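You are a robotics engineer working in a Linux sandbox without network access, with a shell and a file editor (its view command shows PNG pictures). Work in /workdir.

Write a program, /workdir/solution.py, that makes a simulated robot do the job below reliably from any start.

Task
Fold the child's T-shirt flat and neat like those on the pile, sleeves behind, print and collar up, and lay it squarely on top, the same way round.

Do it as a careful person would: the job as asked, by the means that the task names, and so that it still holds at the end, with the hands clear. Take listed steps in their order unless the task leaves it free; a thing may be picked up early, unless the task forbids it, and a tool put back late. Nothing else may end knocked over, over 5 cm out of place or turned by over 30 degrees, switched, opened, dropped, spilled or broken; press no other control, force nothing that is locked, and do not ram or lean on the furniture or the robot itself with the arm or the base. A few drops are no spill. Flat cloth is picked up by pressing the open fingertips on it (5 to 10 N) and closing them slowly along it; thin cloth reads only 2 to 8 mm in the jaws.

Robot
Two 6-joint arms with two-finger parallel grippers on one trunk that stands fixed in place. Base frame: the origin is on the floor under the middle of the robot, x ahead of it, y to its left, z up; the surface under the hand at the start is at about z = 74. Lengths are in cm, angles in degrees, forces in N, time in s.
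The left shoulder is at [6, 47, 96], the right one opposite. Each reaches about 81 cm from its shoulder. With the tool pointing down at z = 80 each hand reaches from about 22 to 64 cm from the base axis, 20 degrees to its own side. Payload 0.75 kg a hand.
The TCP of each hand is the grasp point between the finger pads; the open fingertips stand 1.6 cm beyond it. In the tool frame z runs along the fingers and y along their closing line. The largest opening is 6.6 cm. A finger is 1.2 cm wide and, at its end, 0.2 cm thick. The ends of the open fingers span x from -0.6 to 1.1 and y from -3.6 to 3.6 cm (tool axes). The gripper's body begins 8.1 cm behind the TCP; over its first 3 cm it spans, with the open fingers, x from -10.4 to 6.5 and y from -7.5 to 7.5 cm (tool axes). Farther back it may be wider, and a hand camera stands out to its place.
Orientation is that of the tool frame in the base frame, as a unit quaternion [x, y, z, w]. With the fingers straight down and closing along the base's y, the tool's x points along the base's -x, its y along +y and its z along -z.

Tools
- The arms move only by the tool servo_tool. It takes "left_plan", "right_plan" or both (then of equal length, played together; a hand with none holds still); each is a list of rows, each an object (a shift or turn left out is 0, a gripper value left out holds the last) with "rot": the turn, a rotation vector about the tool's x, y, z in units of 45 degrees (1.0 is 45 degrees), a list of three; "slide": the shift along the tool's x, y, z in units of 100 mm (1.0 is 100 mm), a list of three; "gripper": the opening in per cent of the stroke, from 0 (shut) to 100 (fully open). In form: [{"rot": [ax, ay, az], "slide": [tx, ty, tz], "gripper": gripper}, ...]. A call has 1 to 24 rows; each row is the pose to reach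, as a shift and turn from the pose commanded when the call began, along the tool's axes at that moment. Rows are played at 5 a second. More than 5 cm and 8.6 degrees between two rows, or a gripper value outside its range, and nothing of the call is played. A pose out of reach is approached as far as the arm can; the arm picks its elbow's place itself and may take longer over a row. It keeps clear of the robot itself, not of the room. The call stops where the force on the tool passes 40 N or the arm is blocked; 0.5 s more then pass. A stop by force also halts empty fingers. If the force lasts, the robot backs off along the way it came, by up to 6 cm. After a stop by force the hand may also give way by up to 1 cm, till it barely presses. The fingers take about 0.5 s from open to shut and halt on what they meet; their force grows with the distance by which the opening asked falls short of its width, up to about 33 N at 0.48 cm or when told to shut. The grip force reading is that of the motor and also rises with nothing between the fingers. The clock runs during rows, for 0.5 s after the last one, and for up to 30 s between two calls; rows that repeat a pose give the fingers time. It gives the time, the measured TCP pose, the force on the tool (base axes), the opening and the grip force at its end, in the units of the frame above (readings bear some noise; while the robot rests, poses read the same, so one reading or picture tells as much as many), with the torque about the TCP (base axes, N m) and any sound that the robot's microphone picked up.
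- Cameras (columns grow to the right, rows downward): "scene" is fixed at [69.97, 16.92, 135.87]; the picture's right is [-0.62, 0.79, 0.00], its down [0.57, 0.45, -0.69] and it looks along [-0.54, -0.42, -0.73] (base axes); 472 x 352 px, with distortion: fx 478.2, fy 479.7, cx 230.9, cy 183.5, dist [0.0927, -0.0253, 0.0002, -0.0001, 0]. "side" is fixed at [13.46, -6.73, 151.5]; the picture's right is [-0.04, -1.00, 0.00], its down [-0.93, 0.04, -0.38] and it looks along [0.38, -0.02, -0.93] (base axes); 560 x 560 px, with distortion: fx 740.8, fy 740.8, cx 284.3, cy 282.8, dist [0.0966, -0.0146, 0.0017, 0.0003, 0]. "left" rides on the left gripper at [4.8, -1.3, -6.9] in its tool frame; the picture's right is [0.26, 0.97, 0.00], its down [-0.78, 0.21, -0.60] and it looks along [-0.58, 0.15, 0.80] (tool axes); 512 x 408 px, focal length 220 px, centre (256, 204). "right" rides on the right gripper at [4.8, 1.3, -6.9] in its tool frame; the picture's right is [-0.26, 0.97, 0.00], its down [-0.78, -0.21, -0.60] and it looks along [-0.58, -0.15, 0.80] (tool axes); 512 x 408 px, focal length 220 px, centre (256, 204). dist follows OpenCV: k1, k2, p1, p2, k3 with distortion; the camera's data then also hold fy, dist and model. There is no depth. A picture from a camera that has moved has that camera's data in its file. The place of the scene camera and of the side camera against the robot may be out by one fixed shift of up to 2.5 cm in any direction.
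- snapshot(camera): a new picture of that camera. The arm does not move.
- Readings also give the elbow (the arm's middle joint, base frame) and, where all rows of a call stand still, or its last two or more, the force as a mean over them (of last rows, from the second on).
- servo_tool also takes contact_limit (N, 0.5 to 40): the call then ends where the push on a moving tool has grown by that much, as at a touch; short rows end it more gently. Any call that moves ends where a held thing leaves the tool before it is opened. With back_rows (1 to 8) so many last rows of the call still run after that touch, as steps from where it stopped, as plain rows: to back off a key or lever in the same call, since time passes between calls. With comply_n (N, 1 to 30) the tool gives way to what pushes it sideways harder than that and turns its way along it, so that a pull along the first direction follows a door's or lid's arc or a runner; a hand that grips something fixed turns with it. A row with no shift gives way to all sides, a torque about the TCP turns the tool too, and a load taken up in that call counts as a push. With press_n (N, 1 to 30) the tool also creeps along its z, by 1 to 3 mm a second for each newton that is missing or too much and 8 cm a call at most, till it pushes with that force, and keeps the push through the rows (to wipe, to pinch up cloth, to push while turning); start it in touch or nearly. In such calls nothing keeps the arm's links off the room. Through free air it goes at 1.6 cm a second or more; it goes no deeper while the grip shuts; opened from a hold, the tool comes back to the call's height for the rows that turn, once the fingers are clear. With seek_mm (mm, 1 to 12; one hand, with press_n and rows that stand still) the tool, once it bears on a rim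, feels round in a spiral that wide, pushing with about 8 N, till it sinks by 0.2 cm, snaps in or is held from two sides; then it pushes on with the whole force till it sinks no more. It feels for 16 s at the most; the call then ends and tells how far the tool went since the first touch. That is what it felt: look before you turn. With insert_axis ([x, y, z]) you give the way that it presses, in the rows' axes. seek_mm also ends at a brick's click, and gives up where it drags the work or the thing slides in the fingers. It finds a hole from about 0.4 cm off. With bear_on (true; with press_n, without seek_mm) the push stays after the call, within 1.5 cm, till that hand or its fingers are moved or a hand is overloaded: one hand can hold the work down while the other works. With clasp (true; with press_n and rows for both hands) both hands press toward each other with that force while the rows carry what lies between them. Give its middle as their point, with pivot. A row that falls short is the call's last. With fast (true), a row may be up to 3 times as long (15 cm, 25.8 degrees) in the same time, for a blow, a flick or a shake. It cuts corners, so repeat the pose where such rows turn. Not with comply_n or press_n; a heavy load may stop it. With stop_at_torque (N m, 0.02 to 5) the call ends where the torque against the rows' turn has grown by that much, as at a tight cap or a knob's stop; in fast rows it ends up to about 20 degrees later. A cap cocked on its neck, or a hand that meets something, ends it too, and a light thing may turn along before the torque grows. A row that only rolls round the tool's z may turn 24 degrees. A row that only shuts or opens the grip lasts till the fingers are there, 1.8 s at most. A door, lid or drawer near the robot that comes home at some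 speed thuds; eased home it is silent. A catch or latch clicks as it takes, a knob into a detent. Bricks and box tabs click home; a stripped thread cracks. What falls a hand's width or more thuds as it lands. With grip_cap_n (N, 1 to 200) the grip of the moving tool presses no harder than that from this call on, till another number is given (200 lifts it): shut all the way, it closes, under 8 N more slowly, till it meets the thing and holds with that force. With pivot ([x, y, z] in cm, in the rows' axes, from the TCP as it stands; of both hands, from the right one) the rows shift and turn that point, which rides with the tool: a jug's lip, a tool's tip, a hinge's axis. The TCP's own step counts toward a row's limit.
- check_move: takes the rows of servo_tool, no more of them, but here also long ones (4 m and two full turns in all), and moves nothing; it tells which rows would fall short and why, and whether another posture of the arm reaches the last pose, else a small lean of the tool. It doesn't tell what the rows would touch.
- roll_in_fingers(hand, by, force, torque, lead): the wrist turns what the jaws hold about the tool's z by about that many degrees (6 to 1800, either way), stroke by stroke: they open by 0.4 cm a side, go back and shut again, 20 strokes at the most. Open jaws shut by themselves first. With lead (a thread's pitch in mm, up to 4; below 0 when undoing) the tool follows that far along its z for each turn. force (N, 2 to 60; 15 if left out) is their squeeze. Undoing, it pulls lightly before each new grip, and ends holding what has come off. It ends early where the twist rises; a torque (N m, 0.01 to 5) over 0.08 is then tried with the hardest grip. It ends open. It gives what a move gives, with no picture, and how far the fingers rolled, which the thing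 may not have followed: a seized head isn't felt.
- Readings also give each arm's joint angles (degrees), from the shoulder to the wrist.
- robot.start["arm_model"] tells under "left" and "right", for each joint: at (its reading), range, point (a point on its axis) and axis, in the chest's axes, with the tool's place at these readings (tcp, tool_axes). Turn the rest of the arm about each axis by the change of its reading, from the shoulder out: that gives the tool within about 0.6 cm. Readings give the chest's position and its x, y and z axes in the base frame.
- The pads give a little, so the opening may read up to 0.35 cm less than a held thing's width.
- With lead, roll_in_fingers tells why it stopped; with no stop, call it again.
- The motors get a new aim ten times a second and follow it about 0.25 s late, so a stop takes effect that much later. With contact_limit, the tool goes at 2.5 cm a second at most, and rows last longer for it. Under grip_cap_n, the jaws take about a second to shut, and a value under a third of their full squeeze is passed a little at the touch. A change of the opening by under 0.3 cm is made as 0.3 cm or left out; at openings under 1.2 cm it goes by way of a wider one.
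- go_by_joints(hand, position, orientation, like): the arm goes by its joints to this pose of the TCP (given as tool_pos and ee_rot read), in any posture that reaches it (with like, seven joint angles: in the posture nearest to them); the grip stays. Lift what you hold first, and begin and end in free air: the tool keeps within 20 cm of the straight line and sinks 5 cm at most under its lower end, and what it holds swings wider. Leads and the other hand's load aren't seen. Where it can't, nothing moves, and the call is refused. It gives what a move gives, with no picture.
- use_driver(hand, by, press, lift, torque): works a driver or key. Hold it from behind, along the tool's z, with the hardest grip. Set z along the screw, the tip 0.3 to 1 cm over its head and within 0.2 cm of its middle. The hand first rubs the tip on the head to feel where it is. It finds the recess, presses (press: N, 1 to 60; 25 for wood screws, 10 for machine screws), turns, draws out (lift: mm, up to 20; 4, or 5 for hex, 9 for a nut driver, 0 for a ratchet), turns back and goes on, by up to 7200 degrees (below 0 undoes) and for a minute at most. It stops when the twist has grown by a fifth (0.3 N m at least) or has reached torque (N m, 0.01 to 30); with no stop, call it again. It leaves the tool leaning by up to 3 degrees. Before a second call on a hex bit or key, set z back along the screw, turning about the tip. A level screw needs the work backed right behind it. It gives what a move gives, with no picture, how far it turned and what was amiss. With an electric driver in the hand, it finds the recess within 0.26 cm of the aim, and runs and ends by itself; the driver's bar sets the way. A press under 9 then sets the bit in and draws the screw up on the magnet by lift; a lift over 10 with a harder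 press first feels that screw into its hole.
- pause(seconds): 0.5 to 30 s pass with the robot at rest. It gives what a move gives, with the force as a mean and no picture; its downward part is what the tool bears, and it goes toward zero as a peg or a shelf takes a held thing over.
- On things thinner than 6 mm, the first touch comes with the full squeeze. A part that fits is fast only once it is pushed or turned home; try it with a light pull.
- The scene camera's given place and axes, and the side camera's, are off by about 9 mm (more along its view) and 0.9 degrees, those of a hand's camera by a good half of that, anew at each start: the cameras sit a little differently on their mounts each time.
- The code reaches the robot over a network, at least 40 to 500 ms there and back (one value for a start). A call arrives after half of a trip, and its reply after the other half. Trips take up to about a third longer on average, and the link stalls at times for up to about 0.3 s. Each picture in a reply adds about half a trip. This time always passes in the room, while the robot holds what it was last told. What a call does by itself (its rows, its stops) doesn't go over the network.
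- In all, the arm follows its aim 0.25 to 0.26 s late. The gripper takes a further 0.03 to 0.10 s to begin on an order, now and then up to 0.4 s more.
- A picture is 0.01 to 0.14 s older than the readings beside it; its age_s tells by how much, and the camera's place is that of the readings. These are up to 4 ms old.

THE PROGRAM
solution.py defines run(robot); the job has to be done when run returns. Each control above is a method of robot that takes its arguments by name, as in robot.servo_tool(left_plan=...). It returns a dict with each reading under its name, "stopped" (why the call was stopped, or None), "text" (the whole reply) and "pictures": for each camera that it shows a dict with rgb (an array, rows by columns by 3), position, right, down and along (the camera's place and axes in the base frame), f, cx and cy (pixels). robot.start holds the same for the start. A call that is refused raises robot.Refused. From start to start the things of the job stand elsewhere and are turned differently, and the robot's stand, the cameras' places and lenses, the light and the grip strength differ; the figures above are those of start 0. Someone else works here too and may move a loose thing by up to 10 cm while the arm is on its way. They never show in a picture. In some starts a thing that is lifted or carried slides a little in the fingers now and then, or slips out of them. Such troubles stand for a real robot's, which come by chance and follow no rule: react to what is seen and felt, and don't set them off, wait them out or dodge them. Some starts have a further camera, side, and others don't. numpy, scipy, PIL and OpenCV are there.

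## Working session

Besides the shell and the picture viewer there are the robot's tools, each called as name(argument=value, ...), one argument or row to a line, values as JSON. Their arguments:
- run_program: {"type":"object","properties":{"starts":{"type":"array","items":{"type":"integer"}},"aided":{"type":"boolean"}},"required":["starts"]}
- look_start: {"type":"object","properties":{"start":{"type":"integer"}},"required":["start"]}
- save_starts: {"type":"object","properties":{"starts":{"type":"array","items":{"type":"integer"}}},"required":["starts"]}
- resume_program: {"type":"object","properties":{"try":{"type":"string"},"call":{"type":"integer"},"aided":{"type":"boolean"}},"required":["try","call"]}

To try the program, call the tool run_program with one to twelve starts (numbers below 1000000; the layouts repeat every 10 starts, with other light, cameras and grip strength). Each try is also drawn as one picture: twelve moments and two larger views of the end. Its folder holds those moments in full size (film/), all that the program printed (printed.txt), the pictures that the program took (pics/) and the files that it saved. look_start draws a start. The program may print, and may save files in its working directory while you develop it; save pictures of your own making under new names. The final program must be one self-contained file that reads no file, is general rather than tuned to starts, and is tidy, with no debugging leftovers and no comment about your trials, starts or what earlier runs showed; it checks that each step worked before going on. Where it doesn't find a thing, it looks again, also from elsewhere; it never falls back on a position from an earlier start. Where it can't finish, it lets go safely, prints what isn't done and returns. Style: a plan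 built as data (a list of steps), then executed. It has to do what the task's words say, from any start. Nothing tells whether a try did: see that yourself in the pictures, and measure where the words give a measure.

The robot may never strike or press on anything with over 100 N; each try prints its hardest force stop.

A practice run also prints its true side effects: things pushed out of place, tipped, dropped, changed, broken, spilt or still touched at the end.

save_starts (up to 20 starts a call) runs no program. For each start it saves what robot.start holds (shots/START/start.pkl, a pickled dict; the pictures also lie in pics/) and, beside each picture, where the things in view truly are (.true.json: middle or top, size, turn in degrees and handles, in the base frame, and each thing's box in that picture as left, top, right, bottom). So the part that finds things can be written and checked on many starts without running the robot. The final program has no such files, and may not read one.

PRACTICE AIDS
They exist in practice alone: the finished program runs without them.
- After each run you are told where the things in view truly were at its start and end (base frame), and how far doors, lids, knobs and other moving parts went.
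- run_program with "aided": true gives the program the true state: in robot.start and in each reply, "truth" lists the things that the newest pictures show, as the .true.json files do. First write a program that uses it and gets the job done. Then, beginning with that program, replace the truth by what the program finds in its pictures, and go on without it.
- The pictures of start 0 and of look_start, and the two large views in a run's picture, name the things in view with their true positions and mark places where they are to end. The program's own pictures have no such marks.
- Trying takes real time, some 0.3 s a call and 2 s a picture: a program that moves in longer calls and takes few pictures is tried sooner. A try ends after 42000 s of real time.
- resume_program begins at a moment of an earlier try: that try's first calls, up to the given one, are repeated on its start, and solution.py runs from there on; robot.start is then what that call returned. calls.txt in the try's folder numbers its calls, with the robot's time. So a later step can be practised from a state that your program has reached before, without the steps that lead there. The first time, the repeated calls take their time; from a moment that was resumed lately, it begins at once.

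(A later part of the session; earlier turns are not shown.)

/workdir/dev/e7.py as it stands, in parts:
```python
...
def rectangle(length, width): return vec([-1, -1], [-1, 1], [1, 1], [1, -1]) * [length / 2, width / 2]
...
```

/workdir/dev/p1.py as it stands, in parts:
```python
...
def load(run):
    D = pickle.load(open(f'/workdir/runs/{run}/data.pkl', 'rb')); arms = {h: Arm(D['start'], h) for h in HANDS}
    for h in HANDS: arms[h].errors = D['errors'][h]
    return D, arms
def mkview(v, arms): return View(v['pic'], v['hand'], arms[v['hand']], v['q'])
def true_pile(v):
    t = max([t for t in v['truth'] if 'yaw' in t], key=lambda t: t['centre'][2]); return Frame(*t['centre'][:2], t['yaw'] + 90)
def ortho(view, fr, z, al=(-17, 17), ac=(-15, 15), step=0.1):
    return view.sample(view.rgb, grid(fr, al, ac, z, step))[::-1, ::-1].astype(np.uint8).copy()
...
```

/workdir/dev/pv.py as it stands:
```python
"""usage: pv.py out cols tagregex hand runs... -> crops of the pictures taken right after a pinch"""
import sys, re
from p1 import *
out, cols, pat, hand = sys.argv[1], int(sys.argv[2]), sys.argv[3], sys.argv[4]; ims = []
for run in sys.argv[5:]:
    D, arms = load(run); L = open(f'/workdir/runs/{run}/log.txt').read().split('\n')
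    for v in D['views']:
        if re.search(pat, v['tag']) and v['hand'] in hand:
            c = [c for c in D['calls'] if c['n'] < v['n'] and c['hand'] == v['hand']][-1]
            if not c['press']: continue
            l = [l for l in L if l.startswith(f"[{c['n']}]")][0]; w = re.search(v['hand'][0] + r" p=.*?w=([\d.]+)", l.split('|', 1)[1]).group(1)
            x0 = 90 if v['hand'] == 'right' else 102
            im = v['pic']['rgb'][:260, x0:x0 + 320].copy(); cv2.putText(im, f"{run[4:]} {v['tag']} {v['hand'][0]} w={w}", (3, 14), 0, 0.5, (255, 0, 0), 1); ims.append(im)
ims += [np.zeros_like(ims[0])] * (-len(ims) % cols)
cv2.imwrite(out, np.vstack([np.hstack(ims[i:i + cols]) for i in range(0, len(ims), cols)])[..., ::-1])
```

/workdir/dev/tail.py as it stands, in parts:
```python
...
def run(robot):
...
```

```bash
cd /workdir; R=$(for k in 0 1 2 3 4 5 7 8 9 10 16; do echo 009_start$k; done); cd dev; R=18 N=300 python3 - $R <<'E'
import sys, os, subprocess
runs = sys.argv[1:]
subprocess.run(['python3', 'look.py', '../v/a.png', '4', '^dock look'] + runs)
E
cd ..; grep -h -E "^(LAID|NUDGE|GIVE|LOST|TEXT)" runs/009_start*/log.txt | cut -c1-330; cat dev/p1.py | head -30
```

```text
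LAID laid (42.4, -45.3) heading 16.6 [([41.1, -46.3, 77.1], 17.0), ([42.7, -44.8, 75.0], 13.0)] TRUE corners [[48.2, -41.8], [48.4, -44.0], [43.6, -38.3], [45.6, -38.3]] neck [53.1, -43.6, 77.1] top 81.8 open 0.25
NUDGE (0, 2.5, 0)
LAID nudged (42.4, -45.3) heading 16.6 [([41.1, -46.3, 77.1], 17.0), ([42.7, -44.8, 75.0], 13.0)] TRUE corners [[48.2, -41.7], [48.3, -43.9], [43.6, -37.9], [45.6, -38.2]] neck [52.9, -43.3, 77.1] top 81.8 open 0.25
LAID laid (45.3, -32.0) heading -28.4 [([44.8, -33.6, 77.1], -28.0), ([46.0, -32.4, 75.0], -31.0)] TRUE corners [[51.2, -33.9], [50.0, -36.4], [50.8, -27.5], [51.4, -25.2]] neck [53.6, -38.1, 78.3] top 82.3 open 0.26
NUDGE (0, 0, 10)
LAID nudged (45.3, -32.0) heading -28.4 [([44.8, -33.6, 77.1], -28.0), ([46.0, -32.4, 75.0], -31.0)] TRUE corners [[51.3, -33.9], [50.0, -36.4], [51.0, -27.4], [51.5, -25.1]] neck [53.7, -38.1, 78.3] top 82.1 open 0.26
LAID laid (41.9, -45.3) heading 16.3 [([41.9, -45.9, 77.1], 16.0), ([42.8, -44.7, 75.0], 13.0)] TRUE corners [[48.1, -42.0], [48.5, -46.0], [43.9, -38.9], [46.1, -40.1]] neck [53.3, -45.0, 78.3] top 82.7 open 0.26
NUDGE (2.5, 0, 0)
LAID nudged (41.9, -45.3) heading 16.3 [([41.9, -45.9, 77.1], 16.0), ([42.8, -44.7, 75.0], 13.0)] TRUE corners [[49.0, -41.9], [49.3, -45.9], [45.0, -38.7], [47.1, -40.0]] neck [53.7, -44.9, 78.3] top 82.6 open 0.26
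LAID laid (38.7, -52.0) heading 19.6 [([39.7, -53.8, 77.1], 26.0), ([39.7, -51.6, 75.0], 18.0)] TRUE corners [[42.8, -48.1], [44.0, -51.7], [37.6, -43.9], [38.8, -42.1]] neck [47.2, -50.0, 78.3] top 82.6 open 0.26
NUDGE (0, 2.5, 0)
LAID nudged (38.7, -52.0) heading 19.6 [([39.7, -53.8, 77.1], 26.0), ([39.7, -51.6, 75.0], 18.0)] TRUE corners [[42.5, -47.0], [43.5, -50.3], [37.2, -42.3], [38.7, -41.1]] neck [46.8, -48.6, 78.3] top 82.2 open 0.25
LAID laid (43.2, -32.2) heading -17.6 [([43.3, -32.3, 77.1], -16.0), ([44.3, -32.2, 75.0], -19.0)] TRUE corners [[48.1, -32.7], [47.1, -35.7], [47.4, -26.3], [48.8, -24.9]] neck [51.0, -36.9, 78.3] top 82.2 open 0.26
NUDGE (2.5, 0, 0)
LAID nudged (43.2, -32.2) heading -17.6 [([43.3, -32.3, 77.1], -16.0), ([44.3, -32.2, 75.0], -19.0)] TRUE corners [[49.4, -32.5], [48.2, -35.6], [48.7, -25.9], [49.9, -24.5]] neck [52.5, -36.9, 78.3] top 81.8 open 0.27
LAID laid (41.3, -40.3) heading -15.1 [([42.3, -48.4, 77.1], 9.0), ([42.5, -41.5, 75.0], -16.0)] TRUE corners [[48.8, -38.8], [47.8, -42.2], [45.2, -32.9], [46.1, -31.1]] neck [51.4, -42.7, 78.3] top 81.4 open 0.24
NUDGE (0, -2.5, -8)
LAID nudged (41.3, -40.3) heading -15.1 [([42.3, -48.4, 77.1], 9.0), ([42.5, -41.5, 75.0], -16.0)] TRUE corners [[48.8, -38.8], [47.6, -43.0], [45.2, -33.6], [46.1, -31.1]] neck [51.0, -43.7, 78.3] top 81.2 open 0.25
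LAID laid (48.1, -34.2) heading 27.4 [([48.2, -34.6, 77.1], 28.0), ([48.8, -34.2, 75.0], 25.0)] TRUE corners [[53.4, -29.8], [54.9, -31.7], [45.7, -26.8], [47.7, -27.1]] neck [56.5, -29.7, 78.3] top 81.7 open 0.26
NUDGE (0, 2.5, 0)
LAID nudged (48.1, -34.2) heading 27.4 [([48.2, -34.6, 77.1], 28.0), ([48.8, -34.2, 75.0], 25.0)] TRUE corners [[53.4, -29.7], [54.9, -31.6], [45.8, -26.5], [47.8, -27.0]] neck [56.6, -29.5, 78.3] top 81.8 open 0.25
LAID laid (51.0, -55.7) heading -15.5 [([51.0, -58.2, 77.1], -8.0), ([52.0, -56.5, 75.0], -17.0)] TRUE corners [[57.1, -56.3], [55.8, -58.0], [54.2, -49.8], [54.3, -47.3]] neck [59.3, -58.3, 78.3] top 82.3 open 0.24
NUDGE (0, 0, 10)
LAID nudged (51.0, -55.7) heading -15.5 [([51.0, -58.2, 77.1], -8.0), ([52.0, -56.5, 75.0], -17.0)] TRUE corners [[57.1, -56.3], [55.8, -58.0], [54.2, -49.7], [54.3, -47.3]] neck [59.3, -58.3, 78.3] top 82.1 open 0.24
TEXT time_s: 41.1 / left_tool_pos: [28.88, 26.98, 75.66] / left_ee_rot: [-0.704, 0.71, -0.009, 0.005] / left_force: [-2.1, 2.5, 2.3] / left_torque: [-0.15, -0.33, -0.11] / left_grip_width: 4.12 / left_grasp_force: 0.6 / left_joint angles: [41.5, 20.1, 0.0, 131.8, -1.0, 27.1, 131.8] / left_elbow: [17.91, 36.5, 122.1] / right_tool
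GIVE UP the left arm cannot reach [63.  8. 82.]
LAID laid (43.4, -49.7) heading 24.7 [([43.6, -50.4, 77.1], 25.0), ([44.4, -49.8, 75.0], 22.0)] TRUE corners [[49.6, -44.6], [51.2, -48.1], [43.0, -42.6], [45.6, -41.0]] neck [54.9, -46.4, 77.3] top 81.7 open 0.27
NUDGE (0, -2.5, -8)
LAID nudged (43.4, -49.7) heading 24.7 [([43.6, -50.4, 77.1], 25.0), ([44.4, -49.8, 75.0], 22.0)] TRUE corners [[49.6, -44.6], [51.3, -48.4], [43.2, -42.9], [45.7, -41.0]] neck [55.1, -46.8, 77.2] top 81.5 open 0.27
TEXT time_s: 105.6 / left_tool_pos: [30.85, 10.88, 75.88] / left_ee_rot: [-0.661, 0.747, -0.063, -0.042] / left_force: [-1.0, 0.6, -0.1] / left_torque: [-0.08, -0.18, -0.09] / left_grip_width: 4.3 / left_grasp_force: 0.0 / left_joint angles: [53.6, 32.7, 0.0, 105.7, 7.4, 34.0, 130.7] / left_elbow: [18.58, 29.91, 118.0] / right_t
LAID laid (42.3, -27.9) heading -1.3 [([42.5, -30.1, 77.1], 1.0), ([43.3, -28.7, 75.0], -3.0)] TRUE corners [[48.5, -26.1], [48.8, -30.0], [44.8, -21.2], [46.6, -24.1]] neck [52.5, -29.4, 78.3] top 82.6 open 0.25
NUDGE (0, 2.5, 0)
LAID nudged (42.3, -27.9) heading -1.3 [([42.5, -30.1, 77.1], 1.0), ([43.3, -28.7, 75.0], -3.0)] TRUE corners [[48.8, -25.0], [49.1, -29.0], [45.2, -19.9], [46.9, -22.8]] neck [52.9, -28.5, 78.3] top 82.2 open 0.25
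LAID laid (38.9, -34.9) heading 17.5 [([39.6, -35.3, 77.1], 18.0), ([40.5, -34.2, 75.0], 15.0)] TRUE corners [[46.1, -31.8], [47.4, -31.9], [39.4, -28.4], [38.3, -26.0]] neck [50.0, -30.9, 78.2] top 82.0 open 0.24
NUDGE (0, 0, 10)
LAID nudged (38.9, -34.9) heading 17.5 [([39.6, -35.3, 77.1], 18.0), ([40.5, -34.2, 75.0], 15.0)] TRUE corners [[46.1, -31.8], [47.4, -31.9], [39.4, -28.5], [38.3, -26.0]] neck [50.0, -30.8, 78.2] top 81.9 open 0.24
import pickle, sys
from core import *
def load(run):
    D = pickle.load(open(f'/workdir/runs/{run}/data.pkl', 'rb')); arms = {h: Arm(D['start'], h) for h in HANDS}
    for h in HANDS: arms[h].errors = D['errors'][h]
    return D, arms
def mkview(v, arms): return View(v['pic'], v['hand'], arms[v['hand']], v['q'])
def true_pile(v):
    t = max([t for t in v['truth'] if 'yaw' in t], key=lambda t: t['centre'][2]); return Frame(*t['centre'][:2], t['yaw'] + 90)
def ortho(view, fr, z, al=(-17, 17), ac=(-15, 15), step=0.1):
    return view.sample(view.rgb, grid(fr, al, ac, z, step))[::-1, ::-1].astype(np.uint8).copy()
if __name__ == '__main__':
    rows = []
    for k in (10, 11, 15, 18):
        D, arms = load(f'007_start{k}'); vs = [v for v in D['views'] if v['tag'] == 'pile']; row = [cv2.resize(vs[1]['pic']['rgb'], (427, 340))]
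        for v in vs:
            im = ortho(mkview(v, arms), true_pile(v), 78.2); cv2.rectangle(im, (150 - 94, 170 - 114), (150 + 94, 170 + 114), (255, 0, 0), 1); row.append(im)
        rows.append(np.hstack(row))
    cv2.imwrite('/workdir/v/a.png', np.vstack(rows)[..., ::-1])
```

View /workdir/v/a.png

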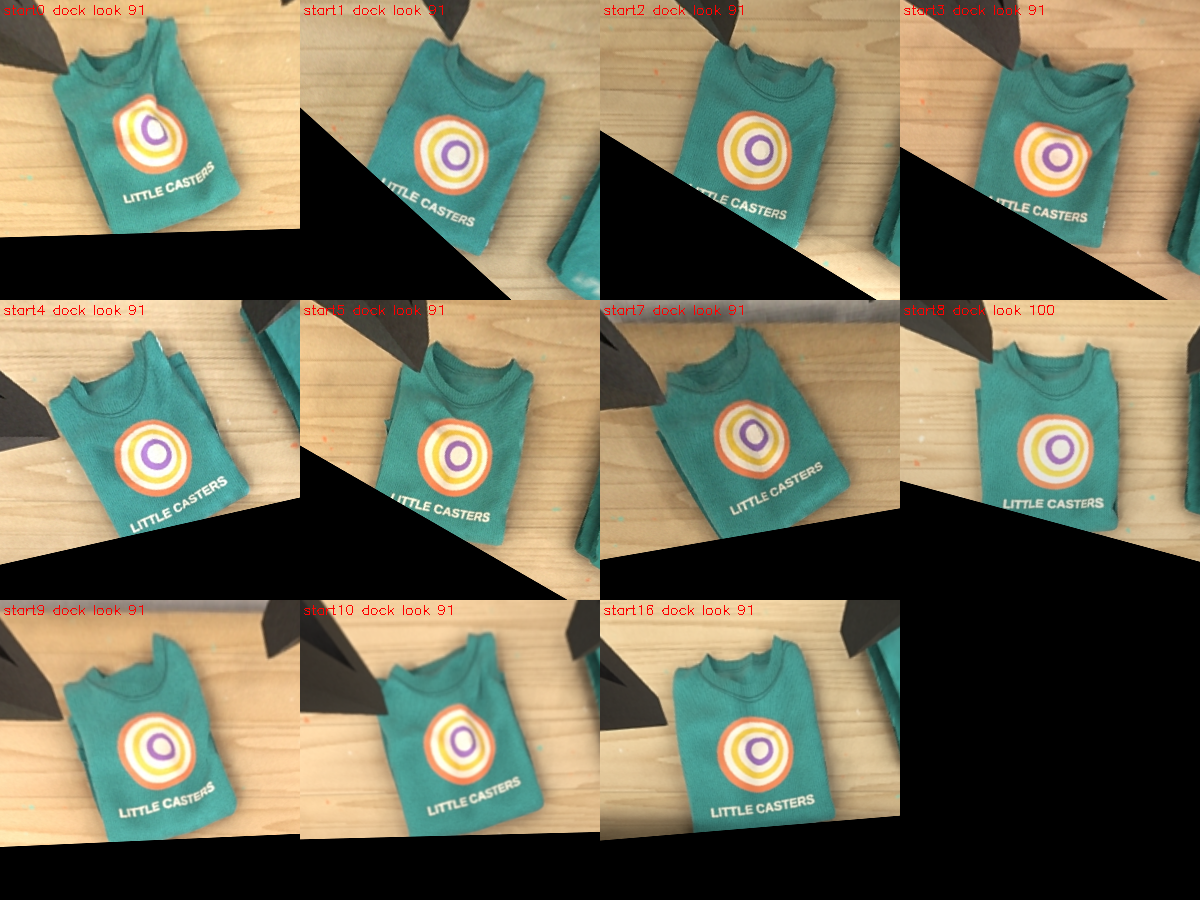

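```bash
cd /workdir; R=$(for k in 0 1 2 3 4 5 7 8 9 10 16; do echo 009_start$k; done); cd dev; R=18 N=300 python3 look.py ../v/a.png 4 '^half look' $R
cat > laid.py <<'E'
"""usage: laid.py out cols tag index runs... -> top view of the laid shirt in the pile's true frame"""
import sys
from p1 import *
out, cols, tag, idx = sys.argv[1], int(sys.argv[2]), sys.argv[3], int(sys.argv[4]); ims = []
for run in sys.argv[5:]:
    D, arms = load(run); vs = [v for v in D['views'] if v['tag'].startswith(tag) and v['hand'] == 'right']
    if not vs: continue
    v = vs[idx]; im = ortho(mkview(v, arms), true_pile(v), 80.0); cv2.rectangle(im, (150 - 94, 170 - 114), (150 + 94, 170 + 114), (255, 0, 0), 1)
    cv2.putText(im, run[4:], (3, 14), 0, 0.5, (255, 0, 0), 1); ims.append(im)
ims += [np.zeros_like(ims[0])] * (-len(ims) % cols)
cv2.imwrite(out, np.vstack([np.hstack(ims[i:i + cols]) for i in range(0, len(ims), cols)])[..., ::-1])
E
python3 laid.py ../v/b.png 4 laid 1 $R
```

```text
(no output)
```

View /workdir/v/a.png

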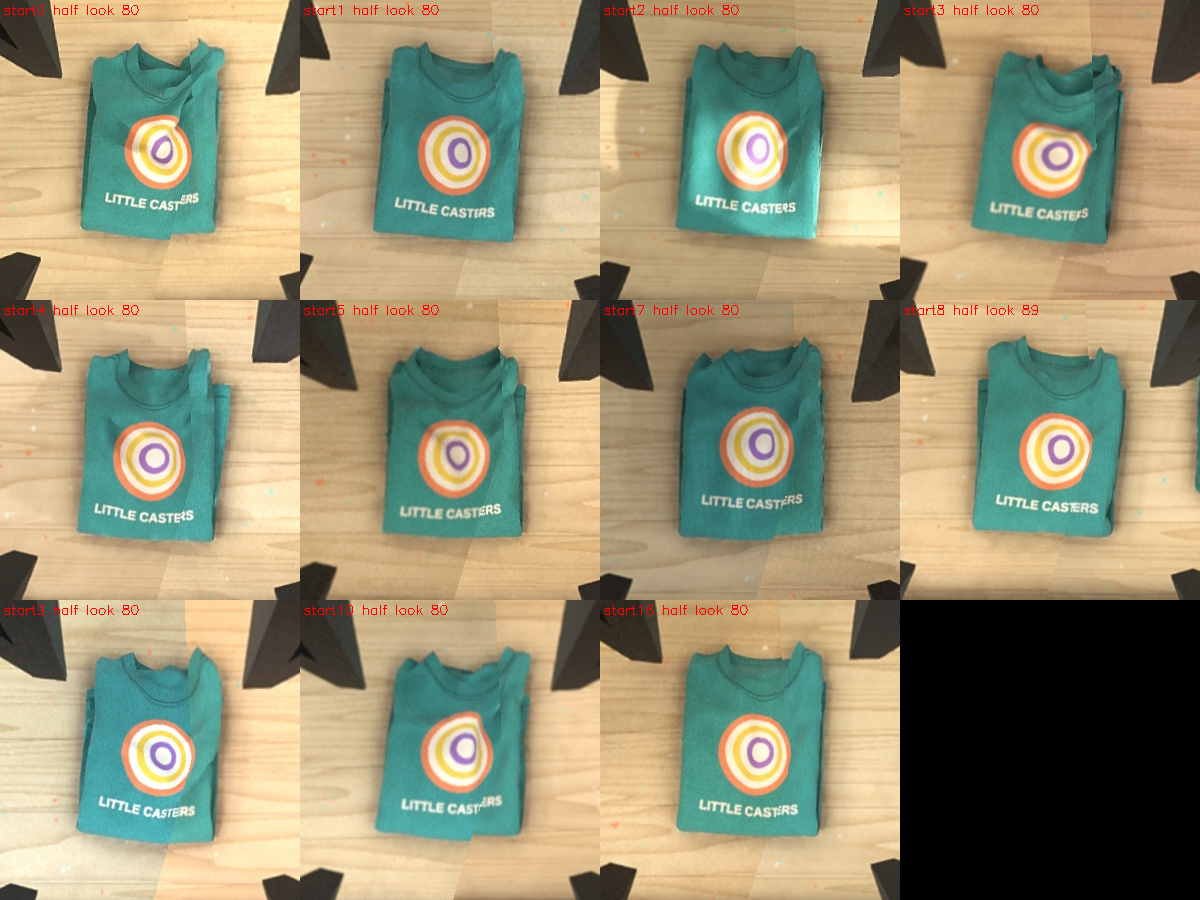

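View /workdir/v/b.png

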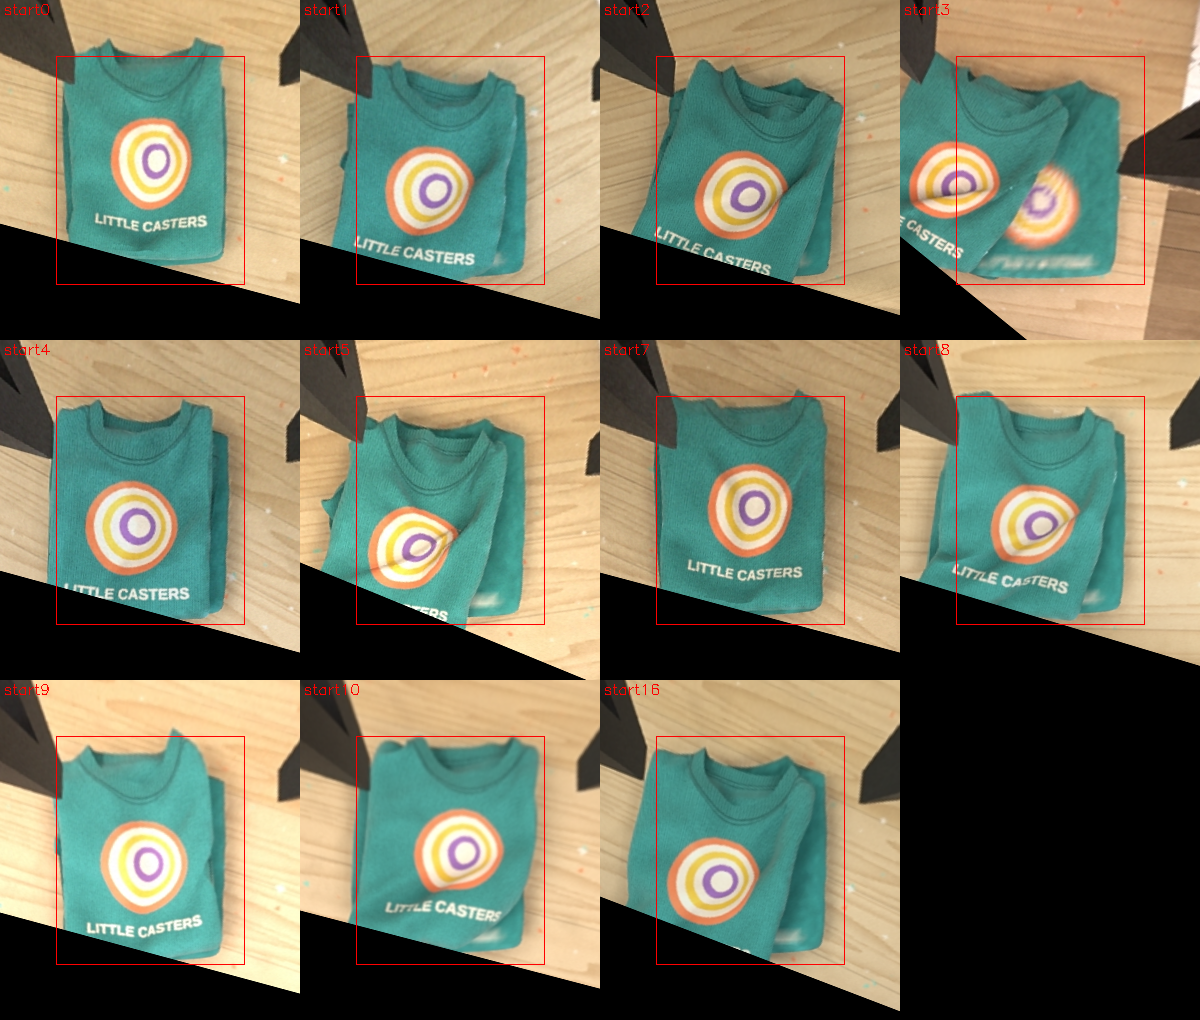

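```bash
cd /workdir; R=$(for k in 0 1 2 3 4 5 7 8 9 10 16; do echo 009_start$k; done); for r in $R; do echo == $r; grep -h -E "^(PINCH|FIT)" runs/$r/log.txt | sed -e 's/guess.*->//' -e 's/TRUE.*//' -e "s/'tilt', //g" | cut -c1-140 | grep -v -E "turned|dragged|pile"; done; cd dev; R=27 N=300 python3 look.py ../v/a.png 4 '^strip look' $R;  python3 pv.py ../v/b.png 4 'half' right $R
```

```text
== 009_start0
PINCH near pinch True {'left': (0.39, -2.4), 'right': (0.48, -2.6)}
FIT near look  (48.5, 10.5) heading 73.8 [6.27 7.85] n 204 share 0.87 out [-1.23  0.57] 
PINCH far pinch True {'left': (0.22, 0.4), 'right': (0.45, -0.2)}
FIT far look  (33.5, 12.3) heading 91.6 [7.72 7.72 9.51] n 215 share 0.92 out [-1.75  0.56] 
FIT strip look  (48.0, 0.1) heading 177.3 [7.97 7.36 9.16] n 204 share 0.81 out [-1.16  0.32] 
PINCH half pinch True {'left': (0.43, -4.7), 'right': (0.88, 4.5)}
FIT half carry  (25.7, 1.1) heading 176.8 [] n 70 share 0.99 out [-0.2   0.54] 
FIT half look  (41.7, 0.4) heading -3.8 [23.67 15.78] n 267 share 0.6 out [-2.24  1.89] 
FIT dock look  (70.5, -34.5) heading 22.5 [24.91 16.4 ] n 132 share 0.72 out [-2.61  1.44] 
PINCH tow pinch True {'right': (0.83, 15.0)}
== 009_start1
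PINCH near pinch True {'left': (0.29, -2.7), 'right': (0.29, -2.0)}
FIT near look  (48.0, 10.9) heading 73.2 [7.77 7.31] n 218 share 0.96 out [-0.62  0.14] 
PINCH far pinch True {'left': (0.28, -0.0), 'right': (0.29, 0.8)}
FIT far look  (33.3, 13.1) heading 91.8 [8.38 7.   9.41] n 235 share 0.92 out [-0.76  0.3 ] 
FIT strip look  (48.8, 0.7) heading 176.0 [8.35 7.37 9.07] n 210 share 0.9 out [-1.49  0.26] 
PINCH half pinch True {'left': (0.35, -5.0), 'right': (0.42, 4.6)}
FIT half carry  (25.7, 2.6) heading 175.3 [] n 73 share 0.95 out [-0.35  0.72] 
FIT half look  (41.2, 1.3) heading -4.5 [24.03 16.63] n 262 share 0.73 out [-2.64  1.09] 
FIT dock look  (56.4, -8.6) heading -22.9 [23.97 16.87] n 130 share 0.75 out [-2.48  0.84] 
PINCH tow pinch True {'right': (0.59, 15.0)}
== 009_start2
PINCH near pinch True {'left': (0.33, -2.5), 'right': (0.53, -2.5)}
FIT near look  (47.8, 11.0) heading 73.6 [7.85 7.12] n 226 share 0.96 out [-0.66  0.42] 
PINCH far pinch True {'left': (0.38, -0.0), 'right': (0.47, 0.6)}
FIT far look  (33.6, 12.7) heading 90.0 [8.25 7.77 8.14] n 226 share 1.0 out [-0.53  0.15] 
FIT strip look  (48.7, 0.1) heading 177.7 [8.48 7.03 8.68] n 209 share 0.88 out [-1.46  0.46] 
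PINCH half pinch True {'left': (0.38, -2.7), 'right': (0.42, 2.5)}
FIT half carry  (25.1, 0.9) heading 176.8 [] n 71 share 0.94 out [-0.27  0.87] 
FIT half look  (41.2, 0.3) heading -3.6 [24.33 16.56] n 231 share 0.68 out [-2.52  0.88] 
FIT dock look  (51.9, -7.2) heading -14.6 [20.5  16.65] n 141 share 0.76 out [-1.58  2.37] 
PINCH tow pinch True {'right': (0.88, 9.3)}
== 009_start3
PINCH near pinch True {'left': (0.29, -2.4), 'right': (0.55, -2.3)}
FIT near look  (47.6, 10.8) heading 72.4 [7.41 7.44] n 222 share 0.91 out [-0.74  0.39] 
PINCH far pinch True {'left': (0.34, 0.5), 'right': (0.53, 0.9)}
FIT far look  (33.7, 12.7) heading 90.6 [7.88 7.43 8.75] n 219 share 0.95 out [-0.68  0.16] 
FIT strip look  (48.8, 0.1) heading 176.7 [7.74 7.45 8.66] n 202 share 0.83 out [-1.26  0.73] 
PINCH half pinch True {'left': (0.35, -6.7), 'right': (0.37, 6.6)}
FIT half carry  (27.4, 2.1) heading 174.5 [] n 74 share 1.0 out [-0.18  0.31] 
FIT half look  (41.9, 1.0) heading -7.2 [22.71 16.  ] n 308 share 0.56 out [-2.31  1.51] 
FIT dock look  (47.6, -14.8) heading -11.3 [22.75 16.24] n 158 share 0.63 out [-2.34  1.41] 
PINCH tow pinch True {'right': (0.85, 21.0)}
== 009_start4
PINCH near pinch True {'left': (0.29, -2.6), 'right': (0.22, -2.2)}
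FIT near look  (48.4, 11.0) heading 73.3 [8.19 7.  ] n 212 share 0.98 out [-0.59  0.25] 
PINCH far pinch True {'left': (0.46, 0.1), 'right': (0.29, 0.5)}
FIT far look  (33.4, 13.3) heading 91.6 [8.58 8.27 7.  ] n 197 share 0.94 out [-1.21  0.27] 
FIT strip look  (48.8, 0.8) heading 179.1 [8.45 8.02 6.8 ] n 190 share 0.62 out [-3.96  4.67] 
PINCH half pinch True {'left': (0.34, -4.8), 'right': (0.35, 3.9)}
FIT half carry  (25.1, -0.8) heading 178.5 [] n 68 share 0.91 out [-0.23  0.68] 
FIT half look  (39.8, -0.8) heading -3.6 [23.32 16.46] n 239 share 0.66 out [-1.85  1.08] 
FIT dock look  (36.5, -10.7) heading 27.8 [23.26 16.59] n 140 share 0.86 out [-1.52  0.57] 
PINCH tow pinch True {'right': (0.56, 14.6)}
== 009_start5
PINCH near pinch True {'left': (0.32, -2.4), 'right': (0.23, -2.5)}
FIT near look  (47.7, 10.3) heading 73.4 [7.26 7.  ] n 223 share 0.89 out [-0.95  0.22] 
PINCH far pinch True {'left': (0.49, 0.5), 'right': (0.29, 0.6)}
FIT far look  (33.7, 12.9) heading 90.6 [7.9  7.27 8.38] n 223 share 0.95 out [-0.86  0.3 ] 
FIT strip look  (48.0, 0.4) heading 178.8 [8.22 7.29 8.36] n 212 share 0.91 out [-1.11  0.32] 
PINCH half pinch True {'left': (0.77, -4.5), 'right': (0.76, 4.4)}
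FIT half carry  (25.9, 0.2) heading 178.1 [] n 69 share 1.0 out [-0.3   0.18] 
FIT half look  (40.5, -0.3) heading -1.7 [23.36 16.31] n 275 share 0.67 out [-2.52  0.91] 
FIT dock look  (59.4, -30.3) heading -11.5 [20.59 16.31] n 157 share 0.72 out [-1.14  2.95] 
PINCH tow pinch True {'right': (0.68, 8.6)}
== 009_start7
PINCH near pinch True {'left': (0.43, -2.5), 'right': (0.23, -2.4)}
FIT near look  (48.0, 10.4) heading 74.6 [7.87 7.24] n 213 share 0.94 out [-0.7   0.24] 
PINCH far pinch True {'left': (0.58, 0.4), 'right': (0.47, 0.4)}
FIT far look  (32.6, 13.0) heading 89.8 [8.63 7.08 9.18] n 212 share 1.0 out [-0.53  0.23] 
FIT strip look  (48.3, 0.4) heading 177.1 [8.87 7.35 8.81] n 211 share 0.88 out [-1.14  0.17] 
PINCH half pinch True {'left': (0.34, -5.0), 'right': (0.38, 4.8)}
FIT half carry  (26.6, 2.1) heading 177.5 [] n 75 share 1.0 out [-0.37  0.36] 
FIT half look  (43.2, 1.4) heading -1.4 [24.24 16.98] n 269 share 0.63 out [-2.45  1.39] 
FIT dock look  (68.6, -35.9) heading 31.1 [24.08 17.4 ] n 140 share 0.63 out [-2.68  1.88] 
PINCH tow pinch True {'right': (0.86, 15.1)}
== 009_start8
PINCH near pinch True {'left': (0.42, -2.8), 'right': (0.48, -2.2)}
FIT near look  (48.1, 10.9) heading 73.0 [8.12 7.  ] n 218 share 0.96 out [-0.63  0.32] 
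PINCH far pinch True {'left': (0.32, 0.1), 'right': (0.29, 0.8)}
FIT far look  (33.2, 12.9) heading 91.2 [8.53 7.   9.02] n 229 share 0.97 out [-0.65  0.22] 
FIT strip look  (49.2, 0.0) heading 175.9 [8.36 7.   9.1 ] n 207 share 0.8 out [-1.82  1.46] 
PINCH half pinch False {'left': (4.3, -4.4), 'right': (3.76, 4.3)}
PINCH half release True {'left': (0.34, -4.9), 'right': (0.63, 4.0)}
FIT half carry  (24.1, 0.0) heading 176.7 [] n 71 share 0.82 out [-0.4   0.82] 
FIT half look  (39.8, -1.1) heading -3.8 [23.77 16.9 ] n 255 share 0.69 out [-2.49  1.38] 
FIT dock look  (42.1, -2.0) heading 0.2 [22.79 16.65] n 138 share 0.7 out [-2.23  1.48] 
PINCH tow pinch True {'right': (0.67, 3.3)}
== 009_start9
PINCH near pinch True {'left': (0.39, -2.6), 'right': (0.51, -2.2)}
FIT near look  (47.9, 11.2) heading 74.7 [7.8  7.15] n 212 share 0.88 out [-0.89  0.41] 
PINCH far pinch True {'left': (0.39, 0.4), 'right': (0.27, 0.6)}
FIT far look  (33.0, 12.8) heading 90.5 [7.75 7.   8.75] n 197 share 0.96 out [-0.71  0.4 ] 
FIT strip look  (48.3, 0.2) heading 177.7 [8.05 7.   8.58] n 205 share 0.84 out [-1.13  0.57] 
PINCH half pinch True {'left': (0.59, -2.9), 'right': (0.59, 2.4)}
FIT half carry  (25.6, 1.9) heading 178.6 [] n 70 share 0.97 out [-0.49  0.56] 
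FIT half look  (41.3, 1.5) heading -3.9 [23.93 16.2 ] n 250 share 0.67 out [-2.38  1.47] 
FIT dock look  (65.8, -25.3) heading 17.7 [22.82 16.14] n 156 share 0.62 out [-2.12  2.19] 
PINCH tow pinch True {'right': (0.78, 20.8)}
== 009_start10
PINCH near pinch True {'left': (0.4, -2.4), 'right': (0.28, -2.5)}
FIT near look  (48.5, 9.9) heading 73.4 [6.49 7.33] n 213 share 0.86 out [-1.12  0.43] 
PINCH far pinch True {'left': (0.22, 0.3), 'right': (0.31, 0.6)}
FIT far look  (33.7, 12.6) heading 91.9 [7.91 7.71 9.65] n 202 share 0.88 out [-1.23  0.69] 
FIT strip look  (48.0, -0.1) heading 176.8 [8.59 7.4  9.37] n 205 share 0.75 out [-1.86  0.32] 
PINCH half pinch True {'left': (0.34, -4.8), 'right': (0.47, 4.4)}
FIT half carry  (25.2, 1.8) heading 175.6 [] n 69 share 0.99 out [-0.59  0.36] 
FIT half look  (40.4, 0.8) heading -5.3 [22.85 16.66] n 269 share 0.5 out [-2.27  2.42] 
FIT dock look  (35.8, -19.7) heading 17.3 [22.56 16.34] n 154 share 0.68 out [-2.07  2.26] 
PINCH tow pinch True {'right': (0.71, 14.3)}
== 009_start16
PINCH near pinch True {'left': (0.32, -2.4), 'right': (0.34, -2.6)}
FIT near look  (48.2, 10.4) heading 73.0 [7.6  7.87] n 212 share 0.98 out [-0.6   0.45] 
PINCH far pinch True {'left': (0.32, -0.2), 'right': (0.36, 0.4)}
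FIT far look  (34.2, 13.1) heading 87.9 [8.19 9.68 7.  ] n 190 share 0.94 out [-1.39  0.39] 
FIT strip look  (48.5, -0.1) heading 177.4 [8.32 9.18 6.94] n 200 share 0.83 out [-1.35  0.4 ] 
PINCH half pinch True {'left': (0.32, -4.7), 'right': (0.4, 4.8)}
FIT half carry  (26.3, 0.2) heading 177.1 [] n 72 share 1.0 out [-0.3   0.51] 
FIT half look  (41.7, -0.5) heading -2.6 [23.78 16.73] n 244 share 0.74 out [-2.21  0.92] 
FIT dock look  (32.4, -27.0) heading 9.8 [20.39 16.98] n 152 share 0.78 out [-0.92  1.18] 
PINCH tow pinch True {'right': (0.72, 14.1)}
```

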